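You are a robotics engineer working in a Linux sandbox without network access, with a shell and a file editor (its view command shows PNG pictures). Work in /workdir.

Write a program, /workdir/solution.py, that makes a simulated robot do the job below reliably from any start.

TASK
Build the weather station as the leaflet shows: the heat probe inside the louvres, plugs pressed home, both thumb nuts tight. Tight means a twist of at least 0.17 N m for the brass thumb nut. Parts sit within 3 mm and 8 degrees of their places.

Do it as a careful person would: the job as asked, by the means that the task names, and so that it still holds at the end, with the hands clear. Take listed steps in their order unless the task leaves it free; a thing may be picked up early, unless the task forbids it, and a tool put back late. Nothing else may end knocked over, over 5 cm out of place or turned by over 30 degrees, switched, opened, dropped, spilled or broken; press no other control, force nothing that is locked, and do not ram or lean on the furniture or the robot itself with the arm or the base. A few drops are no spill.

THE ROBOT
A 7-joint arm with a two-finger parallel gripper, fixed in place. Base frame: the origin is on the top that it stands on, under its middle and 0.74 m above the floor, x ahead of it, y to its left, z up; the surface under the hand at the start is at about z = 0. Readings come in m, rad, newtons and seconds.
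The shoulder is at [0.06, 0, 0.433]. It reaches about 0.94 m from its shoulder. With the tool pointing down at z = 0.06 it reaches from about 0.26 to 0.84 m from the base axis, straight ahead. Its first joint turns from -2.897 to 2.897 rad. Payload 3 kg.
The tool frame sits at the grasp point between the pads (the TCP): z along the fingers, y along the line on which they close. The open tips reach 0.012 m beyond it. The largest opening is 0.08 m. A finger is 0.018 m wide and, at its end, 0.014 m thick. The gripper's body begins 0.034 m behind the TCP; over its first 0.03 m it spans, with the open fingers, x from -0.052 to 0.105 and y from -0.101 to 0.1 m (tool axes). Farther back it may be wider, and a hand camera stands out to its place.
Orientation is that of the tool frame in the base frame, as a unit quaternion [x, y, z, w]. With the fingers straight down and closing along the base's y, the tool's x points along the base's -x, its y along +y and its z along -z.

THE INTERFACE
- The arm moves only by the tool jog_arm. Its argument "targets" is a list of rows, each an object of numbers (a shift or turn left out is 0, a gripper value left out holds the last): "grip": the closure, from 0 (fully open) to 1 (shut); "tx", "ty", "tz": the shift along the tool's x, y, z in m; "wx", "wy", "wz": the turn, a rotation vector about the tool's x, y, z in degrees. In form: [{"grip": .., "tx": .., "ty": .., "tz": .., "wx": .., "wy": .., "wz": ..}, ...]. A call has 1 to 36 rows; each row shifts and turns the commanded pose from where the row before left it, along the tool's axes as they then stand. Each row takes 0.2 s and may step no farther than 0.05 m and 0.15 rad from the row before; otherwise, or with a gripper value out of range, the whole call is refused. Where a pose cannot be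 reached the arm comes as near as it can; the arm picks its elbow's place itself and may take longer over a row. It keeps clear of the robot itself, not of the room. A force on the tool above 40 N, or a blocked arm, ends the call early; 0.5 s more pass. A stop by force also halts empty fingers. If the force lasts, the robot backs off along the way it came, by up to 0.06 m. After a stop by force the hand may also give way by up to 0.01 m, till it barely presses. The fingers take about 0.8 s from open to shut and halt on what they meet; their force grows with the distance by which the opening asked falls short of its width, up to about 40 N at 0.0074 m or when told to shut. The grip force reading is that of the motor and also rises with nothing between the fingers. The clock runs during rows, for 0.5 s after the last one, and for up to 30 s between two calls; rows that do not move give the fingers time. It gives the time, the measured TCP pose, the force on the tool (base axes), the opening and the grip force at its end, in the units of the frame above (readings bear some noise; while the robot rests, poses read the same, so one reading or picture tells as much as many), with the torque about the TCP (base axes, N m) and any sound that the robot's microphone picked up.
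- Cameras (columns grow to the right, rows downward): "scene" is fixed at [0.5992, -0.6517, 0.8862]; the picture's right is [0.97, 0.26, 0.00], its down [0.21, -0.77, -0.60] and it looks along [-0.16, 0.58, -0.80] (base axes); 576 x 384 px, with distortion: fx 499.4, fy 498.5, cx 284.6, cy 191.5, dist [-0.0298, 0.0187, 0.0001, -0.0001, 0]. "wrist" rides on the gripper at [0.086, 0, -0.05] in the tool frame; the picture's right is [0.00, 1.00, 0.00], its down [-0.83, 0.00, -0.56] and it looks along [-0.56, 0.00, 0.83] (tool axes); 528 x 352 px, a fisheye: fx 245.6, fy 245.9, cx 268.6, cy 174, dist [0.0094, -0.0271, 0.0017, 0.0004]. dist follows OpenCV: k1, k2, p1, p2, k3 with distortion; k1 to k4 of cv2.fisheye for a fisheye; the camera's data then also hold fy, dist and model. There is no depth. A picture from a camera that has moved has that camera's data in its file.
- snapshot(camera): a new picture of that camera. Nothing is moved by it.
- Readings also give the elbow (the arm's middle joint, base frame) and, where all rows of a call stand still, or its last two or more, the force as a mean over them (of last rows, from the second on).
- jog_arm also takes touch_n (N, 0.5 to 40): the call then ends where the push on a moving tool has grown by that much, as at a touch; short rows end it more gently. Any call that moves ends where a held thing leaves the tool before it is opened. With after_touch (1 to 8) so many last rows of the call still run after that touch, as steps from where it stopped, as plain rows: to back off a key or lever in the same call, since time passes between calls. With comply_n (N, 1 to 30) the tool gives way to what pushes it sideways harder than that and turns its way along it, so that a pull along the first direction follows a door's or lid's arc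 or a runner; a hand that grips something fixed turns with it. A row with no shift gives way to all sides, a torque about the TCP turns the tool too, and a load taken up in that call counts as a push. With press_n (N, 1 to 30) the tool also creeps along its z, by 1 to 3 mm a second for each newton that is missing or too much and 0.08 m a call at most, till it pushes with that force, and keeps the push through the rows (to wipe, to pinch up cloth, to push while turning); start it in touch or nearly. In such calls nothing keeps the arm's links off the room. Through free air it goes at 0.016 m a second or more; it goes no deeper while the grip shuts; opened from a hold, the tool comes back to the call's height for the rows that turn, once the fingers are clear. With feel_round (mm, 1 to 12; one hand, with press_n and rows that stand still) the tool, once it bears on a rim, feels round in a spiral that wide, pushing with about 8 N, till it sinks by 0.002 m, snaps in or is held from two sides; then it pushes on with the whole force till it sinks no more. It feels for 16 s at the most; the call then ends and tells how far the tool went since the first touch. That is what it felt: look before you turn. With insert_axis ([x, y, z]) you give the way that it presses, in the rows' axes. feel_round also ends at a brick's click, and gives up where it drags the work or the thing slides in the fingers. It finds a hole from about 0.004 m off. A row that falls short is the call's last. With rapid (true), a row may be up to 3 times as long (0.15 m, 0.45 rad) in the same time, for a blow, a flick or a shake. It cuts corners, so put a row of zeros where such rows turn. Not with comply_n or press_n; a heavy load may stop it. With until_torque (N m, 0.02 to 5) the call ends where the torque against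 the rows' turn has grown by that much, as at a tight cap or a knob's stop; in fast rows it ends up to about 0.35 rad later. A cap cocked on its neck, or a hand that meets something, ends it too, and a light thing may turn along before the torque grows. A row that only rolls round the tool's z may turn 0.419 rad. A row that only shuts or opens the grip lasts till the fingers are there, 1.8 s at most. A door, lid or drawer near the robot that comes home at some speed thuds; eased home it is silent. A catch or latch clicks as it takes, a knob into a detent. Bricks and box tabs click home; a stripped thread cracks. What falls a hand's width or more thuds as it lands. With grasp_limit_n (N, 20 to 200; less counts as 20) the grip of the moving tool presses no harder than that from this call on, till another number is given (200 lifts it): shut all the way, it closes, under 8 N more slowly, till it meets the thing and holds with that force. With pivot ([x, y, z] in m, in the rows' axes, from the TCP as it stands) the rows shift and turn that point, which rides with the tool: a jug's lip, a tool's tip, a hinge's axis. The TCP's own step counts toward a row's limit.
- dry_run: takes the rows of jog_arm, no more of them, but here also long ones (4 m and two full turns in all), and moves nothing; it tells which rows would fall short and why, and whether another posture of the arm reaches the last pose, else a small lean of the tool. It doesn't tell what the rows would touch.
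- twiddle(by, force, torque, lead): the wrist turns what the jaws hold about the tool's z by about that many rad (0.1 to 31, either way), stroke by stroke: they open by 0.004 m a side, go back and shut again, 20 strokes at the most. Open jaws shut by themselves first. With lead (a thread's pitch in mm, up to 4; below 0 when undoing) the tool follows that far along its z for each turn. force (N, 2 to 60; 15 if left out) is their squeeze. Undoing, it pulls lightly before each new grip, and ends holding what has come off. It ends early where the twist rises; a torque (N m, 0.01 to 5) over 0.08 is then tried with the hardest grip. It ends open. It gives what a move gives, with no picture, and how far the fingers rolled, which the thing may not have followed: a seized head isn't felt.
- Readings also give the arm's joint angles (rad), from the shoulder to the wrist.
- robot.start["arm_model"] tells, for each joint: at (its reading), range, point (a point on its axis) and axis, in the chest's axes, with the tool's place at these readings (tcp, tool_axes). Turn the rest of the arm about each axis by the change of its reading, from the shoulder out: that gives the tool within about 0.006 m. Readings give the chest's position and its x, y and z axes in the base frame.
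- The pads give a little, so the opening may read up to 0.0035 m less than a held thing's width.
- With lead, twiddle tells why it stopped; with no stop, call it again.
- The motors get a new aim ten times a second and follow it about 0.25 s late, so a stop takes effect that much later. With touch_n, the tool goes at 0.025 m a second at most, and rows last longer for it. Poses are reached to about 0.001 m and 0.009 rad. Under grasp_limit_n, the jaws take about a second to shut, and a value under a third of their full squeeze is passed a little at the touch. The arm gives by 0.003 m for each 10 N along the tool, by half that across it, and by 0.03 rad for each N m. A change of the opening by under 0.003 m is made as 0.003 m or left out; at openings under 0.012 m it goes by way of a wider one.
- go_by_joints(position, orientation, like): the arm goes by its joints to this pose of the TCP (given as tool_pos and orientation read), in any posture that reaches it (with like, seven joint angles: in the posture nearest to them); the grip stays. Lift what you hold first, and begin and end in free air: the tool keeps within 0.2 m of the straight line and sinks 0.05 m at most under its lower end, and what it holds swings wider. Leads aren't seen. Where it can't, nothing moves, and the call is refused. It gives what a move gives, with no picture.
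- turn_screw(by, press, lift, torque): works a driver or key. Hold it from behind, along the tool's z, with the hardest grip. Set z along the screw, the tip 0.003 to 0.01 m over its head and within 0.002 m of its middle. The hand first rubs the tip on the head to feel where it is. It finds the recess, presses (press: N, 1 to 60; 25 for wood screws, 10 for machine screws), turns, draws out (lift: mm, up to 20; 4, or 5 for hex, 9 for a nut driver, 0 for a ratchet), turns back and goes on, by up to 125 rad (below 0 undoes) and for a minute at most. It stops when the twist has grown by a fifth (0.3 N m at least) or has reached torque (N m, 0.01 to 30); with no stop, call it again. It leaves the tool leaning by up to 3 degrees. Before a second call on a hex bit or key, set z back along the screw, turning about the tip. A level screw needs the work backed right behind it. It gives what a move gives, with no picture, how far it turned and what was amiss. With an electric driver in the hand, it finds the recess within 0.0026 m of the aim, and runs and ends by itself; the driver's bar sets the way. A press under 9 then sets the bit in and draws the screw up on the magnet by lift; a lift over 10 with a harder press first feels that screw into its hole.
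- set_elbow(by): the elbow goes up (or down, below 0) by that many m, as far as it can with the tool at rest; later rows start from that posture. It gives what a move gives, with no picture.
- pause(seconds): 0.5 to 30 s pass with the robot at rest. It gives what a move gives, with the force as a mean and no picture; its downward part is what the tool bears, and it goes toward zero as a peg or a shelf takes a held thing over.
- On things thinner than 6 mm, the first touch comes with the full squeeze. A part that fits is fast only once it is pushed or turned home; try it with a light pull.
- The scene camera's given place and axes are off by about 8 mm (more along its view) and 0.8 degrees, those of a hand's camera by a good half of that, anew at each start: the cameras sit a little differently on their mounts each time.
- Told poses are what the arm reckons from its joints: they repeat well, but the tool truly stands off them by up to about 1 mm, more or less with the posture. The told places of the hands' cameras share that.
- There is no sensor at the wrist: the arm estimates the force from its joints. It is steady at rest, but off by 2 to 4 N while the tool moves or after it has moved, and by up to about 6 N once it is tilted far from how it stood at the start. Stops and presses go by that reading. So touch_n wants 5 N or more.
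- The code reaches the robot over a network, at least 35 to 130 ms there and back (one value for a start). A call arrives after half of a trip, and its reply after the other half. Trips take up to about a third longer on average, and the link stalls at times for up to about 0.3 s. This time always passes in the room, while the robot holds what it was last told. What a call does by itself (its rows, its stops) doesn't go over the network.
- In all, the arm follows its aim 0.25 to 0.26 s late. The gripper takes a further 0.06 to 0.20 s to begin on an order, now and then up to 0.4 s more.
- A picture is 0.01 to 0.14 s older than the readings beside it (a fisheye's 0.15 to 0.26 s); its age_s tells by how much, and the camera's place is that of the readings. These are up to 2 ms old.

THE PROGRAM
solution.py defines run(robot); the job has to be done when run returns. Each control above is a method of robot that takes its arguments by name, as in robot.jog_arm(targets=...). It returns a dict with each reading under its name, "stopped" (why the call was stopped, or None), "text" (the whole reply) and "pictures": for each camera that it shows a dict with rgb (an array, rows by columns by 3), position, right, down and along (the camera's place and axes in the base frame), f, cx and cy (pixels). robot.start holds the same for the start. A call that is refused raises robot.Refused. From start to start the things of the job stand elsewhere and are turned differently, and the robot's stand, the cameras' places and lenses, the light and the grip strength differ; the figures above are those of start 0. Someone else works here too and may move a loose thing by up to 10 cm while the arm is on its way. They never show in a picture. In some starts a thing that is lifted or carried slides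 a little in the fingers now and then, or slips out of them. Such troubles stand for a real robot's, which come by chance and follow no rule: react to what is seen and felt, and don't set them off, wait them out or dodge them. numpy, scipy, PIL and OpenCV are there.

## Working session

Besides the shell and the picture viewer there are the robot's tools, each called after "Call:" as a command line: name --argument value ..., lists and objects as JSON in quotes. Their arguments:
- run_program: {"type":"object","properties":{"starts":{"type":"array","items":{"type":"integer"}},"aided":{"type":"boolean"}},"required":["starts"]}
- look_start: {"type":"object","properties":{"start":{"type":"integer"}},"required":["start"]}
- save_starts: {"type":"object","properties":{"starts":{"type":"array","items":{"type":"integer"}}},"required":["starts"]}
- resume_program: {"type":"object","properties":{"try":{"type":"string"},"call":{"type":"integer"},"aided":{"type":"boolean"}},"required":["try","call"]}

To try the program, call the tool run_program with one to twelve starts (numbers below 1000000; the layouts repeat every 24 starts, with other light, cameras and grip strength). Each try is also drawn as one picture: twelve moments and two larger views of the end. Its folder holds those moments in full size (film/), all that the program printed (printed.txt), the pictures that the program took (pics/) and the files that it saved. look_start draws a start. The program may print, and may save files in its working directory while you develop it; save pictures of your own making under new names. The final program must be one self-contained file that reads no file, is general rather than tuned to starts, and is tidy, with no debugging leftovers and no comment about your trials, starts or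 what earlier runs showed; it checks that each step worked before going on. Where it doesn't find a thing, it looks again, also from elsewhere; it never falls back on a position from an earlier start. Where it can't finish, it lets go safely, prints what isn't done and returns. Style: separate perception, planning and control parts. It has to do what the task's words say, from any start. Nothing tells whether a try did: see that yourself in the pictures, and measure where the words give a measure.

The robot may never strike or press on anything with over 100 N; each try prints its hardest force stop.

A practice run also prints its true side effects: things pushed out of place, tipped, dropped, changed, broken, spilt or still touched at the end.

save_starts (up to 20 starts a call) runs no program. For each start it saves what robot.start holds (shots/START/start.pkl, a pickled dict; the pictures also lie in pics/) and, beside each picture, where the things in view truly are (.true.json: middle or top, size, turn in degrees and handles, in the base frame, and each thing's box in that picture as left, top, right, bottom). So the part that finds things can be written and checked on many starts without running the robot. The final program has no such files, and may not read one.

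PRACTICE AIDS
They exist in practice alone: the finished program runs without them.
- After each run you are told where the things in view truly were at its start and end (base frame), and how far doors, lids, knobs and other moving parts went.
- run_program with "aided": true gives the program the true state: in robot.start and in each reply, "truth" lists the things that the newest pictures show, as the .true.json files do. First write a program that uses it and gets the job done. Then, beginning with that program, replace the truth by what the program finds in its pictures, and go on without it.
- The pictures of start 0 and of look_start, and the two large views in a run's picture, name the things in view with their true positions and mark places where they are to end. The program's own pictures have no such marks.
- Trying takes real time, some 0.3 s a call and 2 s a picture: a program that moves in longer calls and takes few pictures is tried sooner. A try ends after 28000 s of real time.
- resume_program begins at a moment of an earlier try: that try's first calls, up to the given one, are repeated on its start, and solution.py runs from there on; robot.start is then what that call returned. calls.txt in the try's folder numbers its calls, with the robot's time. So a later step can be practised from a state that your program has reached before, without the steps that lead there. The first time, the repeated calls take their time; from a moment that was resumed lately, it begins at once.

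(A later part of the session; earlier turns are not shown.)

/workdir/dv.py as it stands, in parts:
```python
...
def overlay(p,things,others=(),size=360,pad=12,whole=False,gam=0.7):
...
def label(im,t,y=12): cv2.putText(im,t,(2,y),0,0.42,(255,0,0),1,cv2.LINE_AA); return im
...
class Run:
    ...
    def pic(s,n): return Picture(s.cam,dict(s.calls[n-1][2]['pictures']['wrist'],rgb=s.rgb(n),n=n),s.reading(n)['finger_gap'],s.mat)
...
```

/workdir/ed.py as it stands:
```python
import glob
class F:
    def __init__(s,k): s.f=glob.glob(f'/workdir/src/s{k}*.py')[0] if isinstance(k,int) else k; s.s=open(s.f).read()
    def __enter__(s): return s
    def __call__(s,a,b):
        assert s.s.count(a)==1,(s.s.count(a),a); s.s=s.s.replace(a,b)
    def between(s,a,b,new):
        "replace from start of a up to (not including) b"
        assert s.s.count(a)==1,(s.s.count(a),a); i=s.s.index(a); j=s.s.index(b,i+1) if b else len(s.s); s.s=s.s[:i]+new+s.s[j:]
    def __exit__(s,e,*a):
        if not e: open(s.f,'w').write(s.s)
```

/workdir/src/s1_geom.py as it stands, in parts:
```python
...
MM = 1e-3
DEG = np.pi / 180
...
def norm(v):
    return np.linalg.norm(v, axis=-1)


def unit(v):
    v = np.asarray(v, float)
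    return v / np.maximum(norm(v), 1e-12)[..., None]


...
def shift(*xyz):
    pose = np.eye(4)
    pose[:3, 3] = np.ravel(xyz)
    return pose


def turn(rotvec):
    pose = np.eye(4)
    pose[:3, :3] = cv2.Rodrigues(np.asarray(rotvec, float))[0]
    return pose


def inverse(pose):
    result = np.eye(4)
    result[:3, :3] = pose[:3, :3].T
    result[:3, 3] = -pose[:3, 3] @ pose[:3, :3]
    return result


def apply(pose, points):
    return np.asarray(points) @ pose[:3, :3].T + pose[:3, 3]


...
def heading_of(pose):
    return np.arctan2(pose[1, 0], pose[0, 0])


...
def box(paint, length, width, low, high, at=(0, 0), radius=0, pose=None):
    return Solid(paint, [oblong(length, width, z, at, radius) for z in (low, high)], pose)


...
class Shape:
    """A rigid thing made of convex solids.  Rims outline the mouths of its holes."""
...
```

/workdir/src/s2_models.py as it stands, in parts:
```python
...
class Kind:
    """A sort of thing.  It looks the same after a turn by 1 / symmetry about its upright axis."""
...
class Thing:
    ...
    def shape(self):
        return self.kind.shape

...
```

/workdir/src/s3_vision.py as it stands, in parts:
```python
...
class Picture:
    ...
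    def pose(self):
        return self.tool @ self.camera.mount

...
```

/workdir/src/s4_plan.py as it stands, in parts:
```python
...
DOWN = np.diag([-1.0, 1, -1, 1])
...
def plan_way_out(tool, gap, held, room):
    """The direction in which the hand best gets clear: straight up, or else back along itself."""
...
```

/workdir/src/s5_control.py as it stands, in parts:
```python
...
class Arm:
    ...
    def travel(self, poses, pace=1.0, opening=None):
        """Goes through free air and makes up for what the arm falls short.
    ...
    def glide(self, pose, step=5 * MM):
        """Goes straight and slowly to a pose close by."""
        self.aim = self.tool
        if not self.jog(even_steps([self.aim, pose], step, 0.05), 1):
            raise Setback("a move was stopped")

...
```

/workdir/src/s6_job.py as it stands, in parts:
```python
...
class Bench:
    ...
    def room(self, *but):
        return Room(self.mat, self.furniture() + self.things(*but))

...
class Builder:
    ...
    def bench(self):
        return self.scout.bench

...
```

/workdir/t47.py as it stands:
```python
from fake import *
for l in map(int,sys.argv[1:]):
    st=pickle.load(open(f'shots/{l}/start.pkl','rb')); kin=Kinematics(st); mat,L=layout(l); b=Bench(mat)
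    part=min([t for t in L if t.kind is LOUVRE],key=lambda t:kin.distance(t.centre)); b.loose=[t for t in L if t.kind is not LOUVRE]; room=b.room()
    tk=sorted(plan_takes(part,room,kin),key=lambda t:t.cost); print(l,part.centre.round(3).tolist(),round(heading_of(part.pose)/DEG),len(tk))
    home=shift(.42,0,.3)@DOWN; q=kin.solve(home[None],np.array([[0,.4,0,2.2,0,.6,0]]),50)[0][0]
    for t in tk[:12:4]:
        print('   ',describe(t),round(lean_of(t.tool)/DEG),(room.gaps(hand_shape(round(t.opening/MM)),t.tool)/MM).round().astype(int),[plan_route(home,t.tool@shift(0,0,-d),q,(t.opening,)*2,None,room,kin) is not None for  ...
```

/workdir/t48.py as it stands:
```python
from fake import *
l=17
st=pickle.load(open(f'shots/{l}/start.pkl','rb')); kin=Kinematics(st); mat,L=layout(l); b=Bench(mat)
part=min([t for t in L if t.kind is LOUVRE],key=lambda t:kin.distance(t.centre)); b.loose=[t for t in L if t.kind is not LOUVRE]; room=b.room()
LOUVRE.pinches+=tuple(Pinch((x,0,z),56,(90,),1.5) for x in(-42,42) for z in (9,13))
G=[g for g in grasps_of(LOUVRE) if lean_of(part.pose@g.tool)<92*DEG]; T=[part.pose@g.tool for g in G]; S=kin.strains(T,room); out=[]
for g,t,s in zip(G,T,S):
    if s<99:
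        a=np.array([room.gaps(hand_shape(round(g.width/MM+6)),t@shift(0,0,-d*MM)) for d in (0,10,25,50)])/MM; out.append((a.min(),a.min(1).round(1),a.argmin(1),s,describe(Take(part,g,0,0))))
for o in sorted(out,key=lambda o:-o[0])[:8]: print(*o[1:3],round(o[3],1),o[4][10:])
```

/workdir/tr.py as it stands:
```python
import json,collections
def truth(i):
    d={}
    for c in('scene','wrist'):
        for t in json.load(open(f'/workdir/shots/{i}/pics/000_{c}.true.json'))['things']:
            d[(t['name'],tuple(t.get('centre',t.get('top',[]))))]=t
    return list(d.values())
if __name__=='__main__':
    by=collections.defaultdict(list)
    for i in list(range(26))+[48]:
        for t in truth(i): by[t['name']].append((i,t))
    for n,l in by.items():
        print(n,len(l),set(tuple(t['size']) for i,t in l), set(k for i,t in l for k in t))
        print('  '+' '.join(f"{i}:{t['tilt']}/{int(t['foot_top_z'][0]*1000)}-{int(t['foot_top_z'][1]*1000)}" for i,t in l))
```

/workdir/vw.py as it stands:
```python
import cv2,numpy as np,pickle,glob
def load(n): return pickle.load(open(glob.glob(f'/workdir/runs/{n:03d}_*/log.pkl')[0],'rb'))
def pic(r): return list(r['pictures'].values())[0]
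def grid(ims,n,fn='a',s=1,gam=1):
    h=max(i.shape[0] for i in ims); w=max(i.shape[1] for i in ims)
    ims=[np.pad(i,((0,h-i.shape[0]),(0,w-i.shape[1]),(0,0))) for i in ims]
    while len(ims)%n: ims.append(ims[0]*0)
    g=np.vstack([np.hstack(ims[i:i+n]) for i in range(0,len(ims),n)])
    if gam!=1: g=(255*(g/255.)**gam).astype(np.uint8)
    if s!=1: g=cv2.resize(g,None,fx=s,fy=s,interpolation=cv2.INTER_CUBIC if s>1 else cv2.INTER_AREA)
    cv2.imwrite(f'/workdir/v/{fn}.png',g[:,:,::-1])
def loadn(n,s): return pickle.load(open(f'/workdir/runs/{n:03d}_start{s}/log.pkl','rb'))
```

```bash
cd /workdir && sed -i 's/^LOUVRE.pinches.*/LOUVRE.pinches=tuple(Pinch((x,0,z),56,(90,),1.5,pitches=(35,40,45,50,55,60)) for x in(34,42,45) for z in (12,))/; s/    if s<99:/    if t[0,2]<0 and t[2,0]>0:/; s/\[:8\]/[:14]/' t48.py && timeout 100 python t48.py; cat > t49.py <<'EOF'
from dv import *
R=Run(18,17); c=np.array([0.15,0.07,0.09]); ims=[]
pl=Thing(Kind('p',Shape([box("black", 360, 382, 66, 103, (-30, 50))],spacing=3*MM)),np.eye(4))
P=sorted([R.pic(n) for n in R.shots],key=lambda p:norm(p.pose[:3,3]-c))
for p in [p for p in P if unit(c-p.pose[:3,3])@p.pose[:3,2]>.72][:12:3]: ims.append(label(overlay(p,[pl],size=1.2,whole=True,gam=.55),f"{p.data['n']}"))
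grid(ims,2)
EOF
python t49.py
```

```text
[ 1.5  5.5 12.2 13.5] [ 0  6  6 11] 0.5 w 56 open 0 lean 40 pitch 40 at [45.  0. 12.]
[ 0.6  4.9 10.2  5.4] [ 6  6 11 11] 0.4 w 56 open 0 lean 45 pitch 45 at [39.  0. 17.]
[-0.   3.3 10.  15.7] [ 6  6  6 11] 0.5 w 56 open 0 lean 40 pitch 40 at [42.  0. 12.]
[ 1.7  6.8  6.3 -0.2] [ 0  6 11 11] 0.4 w 56 open 0 lean 45 pitch 45 at [42.  0. 12.]
[ 3.5  8.4  5.7 -0.2] [ 6  6 11 11] 0.4 w 56 open 0 lean 45 pitch 45 at [44.  0. 14.]
[ 5.1 10.3  4.5 -0.2] [ 6 11 11 11] 0.4 w 56 open 0 lean 45 pitch 45 at [47.  0. 17.]
[-1.   2.4  8.6 18.5] [6 6 6 6] 0.6 w 56 open 0 lean 35 pitch 35 at [45.  0. 12.]
[-1.4  2.7 10.1  5.4] [ 6  6  6 11] 0.4 w 56 open 0 lean 45 pitch 45 at [36.  0. 14.]
[ 1.7  8.5  4.3 -2.3] [ 0  6 11 11] 0.4 w 56 open 0 lean 45 pitch 45 at [45.  0. 12.]
[ 4.2  9.9  3.5 -2.3] [ 0 11 11 11] 0.4 w 56 open 0 lean 45 pitch 45 at [47.  0. 14.]
[ 6.6  8.2  2.4 -2.3] [ 0 11 11 11] 0.4 w 56 open 0 lean 45 pitch 45 at [50.  0. 17.]
[-2.4  1.5  8.8  5.4] [ 6  6  6 11] 0.4 w 56 open 0 lean 45 pitch 45 at [34.  0. 12.]
[-3.7  0.3  6.4 16.3] [6 6 6 6] 0.6 w 56 open 0 lean 35 pitch 35 at [42.  0. 12.]
[-0.7  4.1  7.9 -5.2] [ 7  6 11 11] 0.3 w 56 open 0 lean 50 pitch 50 at [34.  0. 12.]
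```

View /workdir/v/a.png

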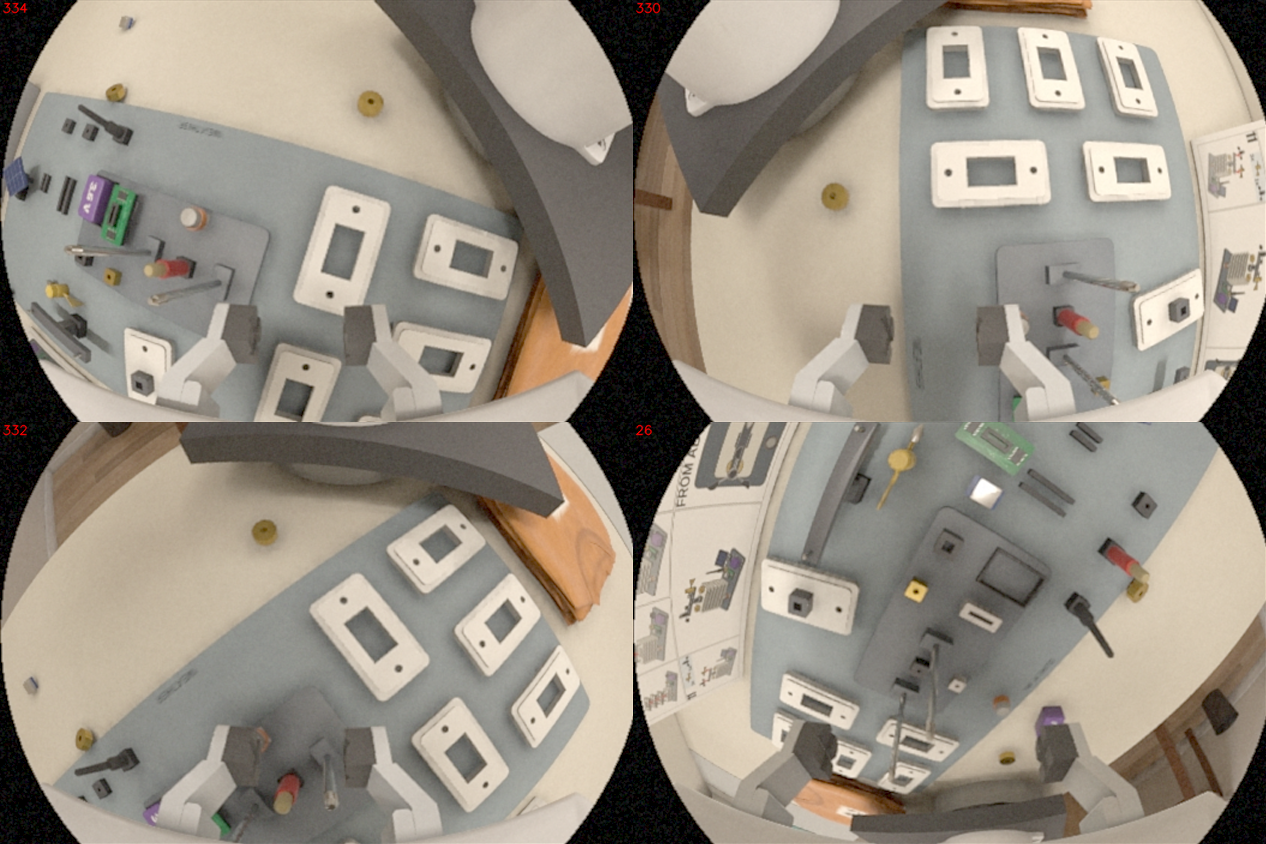

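```bash
cd /workdir && grep -n "paint_map\|soft_edge_map\|\.sharp\|edge_map" src/s3_vision.py | cut -c1-150; cat t35.py; head -30 src/s1_geom.py; cat > e5.py <<'EOF'
from ed import F
with F(4) as r:
    r.between('''    """Ways to pinch a part anyhow round its middle''','''        x, y, z = apply(inverse(tool), part.shape.cloud).T''','''    """Ways to pinch a part anyhow, just to get it out of a cramped spot."""
    grasps, offsets = [], (0, -30, 30) if part.shape.radius > 50 * MM else (0,)
    for offset, heading, roll, pitch, back in itertools.product(offsets, range(-10, 350, 20), (-20, 0, 20), (-20, 0, 20, 40), (6, 10)):
        tool = (inverse(part.pose) @ shift(apply(part.pose, part.kind.middle + X * offset * MM))
                @ turn(Z * (heading_of(part.pose) + (heading + 10) * DEG)) @ turn(X * roll * DEG) @ turn(Y * pitch * DEG)
                @ DOWN @ shift(0, 0, -back * MM))
''')
    r("range(-10, 350, 20)","range(0, 360, 20)"); r("(heading + 10) * DEG","heading * DEG")
with F(6) as r:
    r('''        arm.glide(shift(Z * 35 * MM) @ arm.tool)
        if not (take''','''        lifted = shift(Z * 15 * MM) @ arm.tool
        arm.travel([lifted, shift(20 * MM * plan_way_out(lifted, arm.gap, held, bench.room())) @ lifted], 0.15)
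        if not (take''')
with F(3) as r:
    r('''            self.paint_maps[paint] = (2.1 * match / (match + 2 * self.ground_match + 0.05) - 1) * self.usable
        return self.paint_maps[paint]''','''            self.paint_maps[paint] = np.int8((210 * match / (match + 2 * self.ground_match + 0.05) - 100) * self.usable)
        return self.paint_maps[paint] * np.float32(0.01)''')
EOF
python e5.py; sed -i 's/tk=sorted(plan_takes(part,room,kin)/tk=sorted(plan_takes(part,room,kin) or plan_takes(part,room,kin,True)/' t47.py; (time timeout 150 python t47.py 17 > /tmp/a1) 2>&1 | grep real & timeout 200 python t35.py | cut -c1-100; wait; cat /tmp/a1
```

```text
106:        self.paint_maps = {}
145:        return max(np.median(norm(self.sharp[:, 1:] - self.sharp[:, :-1])[self.usable[:, 1:] > 0]), 1.0)
148:    def edge_map(self):
157:    def soft_edge_map(self):
158:        return blurred(self.edge_map, 1.6)
190:    def paint_map(self, paint):
192:        if paint not in self.paint_maps:
196:            self.paint_maps[paint] = (2.1 * match / (match + 2 * self.ground_match + 0.05) - 1) * self.usable
197:        return self.paint_maps[paint]
278:        found = sample(self.picture.soft_edge_map if soft else self.picture.edge_map, pixels)
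285:        return sum((sample(self.picture.paint_map(paint), pixels[:, paints == paint]) @ weights[paints == paint]
301:        profile = sum(sample(picture.sharp, line + side * along[:, None], cv2.INTER_CUBIC) for side in (-1.2, 0, 1.2))
443:                votes += weight * sample(picture.paint_map(paint), pixels)
444:            edges = sample(picture.soft_edge_map, pixels)
from dv import *
import resource
rss=lambda: resource.getrusage(0).ru_maxrss//1024
print(rss(),time.process_time())
R=Run(17,5); b=bench_of(R,25)
P=[R.pic(n) for n in R.shots if 3<n<=25]
class A: camera=R.cam; kinematics=None
s=Scout(A); s.bench=b; s.hunt=lambda *a:print('hunt')
base=calibrate(R.cam,b.base,P); print('calib',rss(),time.process_time())
P=[p.renewed(b.mat) for p in P]
B=s.ballot(P,b.mat.pose@shift(0,-.07,0),(.48,.37)); print('ballot',rss(),time.process_time()); del B
s.take_stock(P); print(rss(),time.process_time())
print({k:(v.dtype,v.nbytes//1000) for k,v in P[0].__dict__.items() if hasattr(v,'nbytes')},len(P[0].paint_maps),P[0].paint_map('red').dtype)
for k in (SNIFFER,PROBE,NUT): grasps_of(k); print(rss(),time.process_time())
"""Builds the weather station of the leaflet with a seven-joint arm and its wrist camera.

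The file has five parts: geometry (shapes of the kit and the hand), perception (finding
and measuring things in pictures), planning (grasps, postures and paths), control (moving,
gripping and pressing) and the job itself.  Poses are 4 x 4 matrices and lengths are in
metres; only the tables of shapes are written in millimetres.
"""
from contextlib import suppress
from dataclasses import dataclass, replace
from functools import cached_property, lru_cache
import itertools

import cv2
import numpy as np
from scipy.optimize import least_squares
from scipy.spatial import ConvexHull, cKDTree
from scipy.spatial.transform import Rotation

MM = 1e-3
DEG = np.pi / 180
X, Y, Z = np.eye(3)


# ======================================================================================
# Geometry
# ======================================================================================

def norm(v):
    return np.linalg.norm(v, axis=-1)

real	0m19.269s
95 0.850412949
calib 333 8.317392837
ballot 420 15.372158147
print [0.32 0.15 0.15 0.28]
find 0.66 smoke sniffer 0.60 
find 0.66 radio module 0.55 
find 0.50 smoke sniffer 0.60 
find 0.50 radio module 0.55 
431 102.179002343
{'rgb': (dtype('uint8'), 557), 'tool': (dtype('float64'), 0), 'usable': (dtype('float32'), 743), 'to
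431 102.646225711
431 103.134871964
431 103.844400078
17 [0.178, 0.112, 0.014] -45 8
    cost 10.65 w 65 open 77 lean 40 pitch 40 at [34.  2. 15.] 40 [ 4  4 17 17 20 20 20 13 15 20 20 20] [True, True]
    cost 12.05 w 65 open 77 lean -20 pitch -20 at [32.  2. 16.] 20 [ 5  5 20 20 20 20  8 10 20 20 20 20] [True, True]
```

```bash
cd /workdir && wc -l src/*.py && cat src/s5_control.py
```

```text
   286 src/s1_geom.py
   302 src/s2_models.py
   667 src/s3_vision.py
   395 src/s4_plan.py
   179 src/s5_control.py
   580 src/s6_job.py
  2409 total


# ======================================================================================
# Control
# ======================================================================================

WIDEST = 80 * MM
GIVE = 0.2 * MM
TOUCH, SEATING_PUSH, PLUG_PUSH, NUT_PUSH = 7.0, 8.0, 31.0, 8.0
TIGHT, TWIST_LIMITS, TWIST_NOISE = 0.17, (0.3, 0.42), 0.1
NUT_GAP, NUT_SWEEP = 33 * MM, 84 * DEG


def row_of(step):
    values = np.r_[step[:3, 3], rotvec_of(step) / DEG].round(6)
    return {name: float(value) for name, value in zip(("tx", "ty", "tz", "wx", "wy", "wz"), values) if value}


def closure_of(gap):
    return float(np.clip(1 - gap / WIDEST, 0, 1))


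def is_tight(twists):
    """Whether a nut has taken the twist that counts as tight, and has taken it again in two more strokes."""
    return len(twists) >= 3 and min(twists[-3], max(twists[-2:])) > TIGHT


class Arm:
    """Moves the robot.  It keeps the latest readings, the pose last asked for and, in the tool's frame, what is held."""

    def __init__(self, robot):
        self.robot, self.reading, self.held, self.snaps = robot, robot.start, None, 0
        self.aim = self.tool
        self.kinematics = Kinematics(robot.start)
        self.camera = Camera(robot.start["pictures"]["wrist"], self.tool)

    @property
    def tool(self):
        return placed(turn(Rotation.from_quat(self.reading["orientation"]).as_rotvec()), self.reading["tool_pos"])

    @property
    def joints(self):
        return np.array(self.reading["joint angles"])

    @property
    def gap(self):
        return self.reading["finger_gap"]

    @property
    def force(self):
        return np.array(self.reading.get("mean force", self.reading["ft_force"]))

    def snapshot(self):
        return self.robot.snapshot(camera="wrist")["pictures"]["wrist"]

    def straighten(self):
        """Raises the elbow when it has drifted to one side, which it does over many moves."""
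        if abs(self.joints[2]) > 0.8:
            log("elbow", self.joints, self.reading.get("elbow")); before = self.tool  #DEV
            with suppress(self.robot.Refused):
                self.reading = self.robot.set_elbow(by=0.2)
            log("elbow", self.joints, self.reading.get("elbow"), mmdeg(before, self.tool))  #DEV

    def jog(self, steps, still=0, opening=None, opening_row=0, **options):
        """Takes the aim through these poses, one to a row, and tells whether all rows ran."""
        rows = [row_of(inverse(a) @ b) for a, b in zip([self.aim] + steps, steps)] + [{} for _ in range(still)]
        if opening is not None:
            rows[opening_row]["grip"] = closure_of(opening)
        self.aim = steps[-1] if steps else self.aim
        return self.send(rows, **options)

    def send(self, rows, **options):
        """Runs the rows, listens for snaps and notices when the load is lost.  Tells whether all rows ran."""
        for first in range(0, len(rows), 36):
            try:
                self.reading = self.robot.jog_arm(targets=rows[first:first + 36], **options)
            except self.robot.Refused as refusal:
                raise Setback(f"a move was refused ({refusal})") from refusal
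            stopped = self.reading["stopped"]
            self.snaps += any(line.startswith("heard") and "snap" in line for line in self.reading["text"].splitlines())
            if stopped and "changed by" not in stopped and "it sank" not in stopped and "torque" not in stopped: log("stopped", stopped[:75])  #DEV
            if stopped and "left the tool" in stopped:
                self.reading = self.robot.pause(seconds=1)
            if self.held and self.gap < 2.5 * MM:
                self.held = None
                raise Setback("it slipped out of the fingers")
            if stopped:
                self.aim = self.tool
                return False
        return True

    def travel(self, poses, pace=1.0, opening=None):
        """Goes through free air and makes up for what the arm falls short.

        It pauses at the first and the last corner so as not to cut them, and the gap changes after the first.
        """
        for _ in range(3):
            self.aim = self.tool
            first, rest = (even_steps(leg, pace * 45 * MM, pace * 0.14)
                           for leg in ([self.aim, poses[0]], poses[:1] + poses[:-1] + poses[-2:]))
            if not self.jog(first + rest, 2, opening, len(first) + 1):
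                raise Setback("a move was stopped")
            poses, pace, miss = poses[-1:], 0.3, norm(self.tool[:3, 3] - poses[-1][:3, 3])
            if miss > 25 * MM:
                raise Setback("the arm fell short")
            if miss < 2 * MM and (opening is None or abs(self.gap - opening) < 3 * MM):
                break

    def glide(self, pose, step=5 * MM):
        """Goes straight and slowly to a pose close by."""
        self.aim = self.tool
        if not self.jog(even_steps([self.aim, pose], step, 0.05), 1):
            raise Setback("a move was stopped")

    def settle(self, pose):
        """Brings the tool exactly to a pose that it has almost reached."""
        for _ in range(3):
            if norm(self.tool[:3, 3] - pose[:3, 3]) < 0.3 * MM and angle_between(self.tool, pose) < 0.3 * DEG:
                break
            self.glide(pose)

    def sink_to(self, pose):
        """Comes down on the pose in stages, so that the joints' slack is taken up and made good on the way."""
        for height in (6, 2, 0):
            self.glide(shift(Z * height * MM) @ pose)

    def creep(self, pose, step=3 * MM, touch=TOUCH):
        """Goes slowly toward the pose, and tells whether it got there without touching anything."""
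        self.aim = self.tool
        return self.jog(even_steps([self.aim, pose], step, 0.05), 2, touch_n=touch)

    def feel_for_hole(self, force):
        """Slides the held part round on the rim that it bears on, and presses it down with this force where it sinks."""
        self.jog([], 8, press_n=force, feel_round=4, insert_axis=[float(value) for value in -self.tool[2, :3]])
        self.aim = self.tool

    def push(self, limit, floor):
        """Presses down by small steps until a snap, until this force or down to this height, and eases off again."""
        snaps = self.snaps
        for _ in range(30):
            if self.snaps > snaps or self.force[2] > limit or self.tool[2, 3] < floor:
                break
            self.jog([shift(-Z * 1.1 * MM) @ self.aim], 2)
            log("  s", f"{(self.tool[2, 3] - floor) / MM - 5:.1f}/{self.force[2]:.0f}")  #DEV
        for _ in range(2):
            if self.force[2] > 4:
                self.jog([shift(Z * GIVE * self.force[2]) @ self.aim], 2)

    def set_gap(self, gap):
        self.jog([], 1, gap)

    def let_go(self, gap):
        self.held = None
        for _ in range(3):
            self.set_gap(gap)
            if self.gap > gap - 2 * MM:
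                return
        raise Setback("the fingers did not open")

    def spin_nut(self, strokes):
        """Runs a free nut down by quick strokes, bearing down on it so that the station stays put."""
        angles = np.array([0.28, 0.28, 0.28, 0.15, 0.01]) * NUT_SWEEP
        rows = [row for gap, sense in ((0, 1), (NUT_GAP, -1))
                for row in [{"grip": closure_of(gap)}] + [row_of(turn(Z * sense * angle)) for angle in angles]]
        self.send(rows * strokes, press_n=NUT_PUSH)
        self.let_go(NUT_GAP)

    def twist_nut(self, limit):
        """Grips a nut, turns it slowly for one stroke or up to this twist, and opens.  Gives the twist that it took."""
        self.set_gap(0)
        gripped = self.gap > NUT_GAP / 2
        if gripped:
            self.send([{}] + [row_of(turn(Z * NUT_SWEEP / 12))] * 12, until_torque=limit, press_n=NUT_PUSH)
        limited, loaded = "torque" in (self.reading["stopped"] or ""), self.reading["moment"][2]
        self.let_go(NUT_GAP)
        if not gripped:
            raise Setback("the fingers missed the nut")
        log("  st", f"{loaded - self.reading['moment'][2]:.2f}@{split_turn(self.tool)[0] / DEG:.0f}" + "!" * limited)  #DEV
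        return limit - TWIST_NOISE if limited else loaded - self.reading["moment"][2]
```

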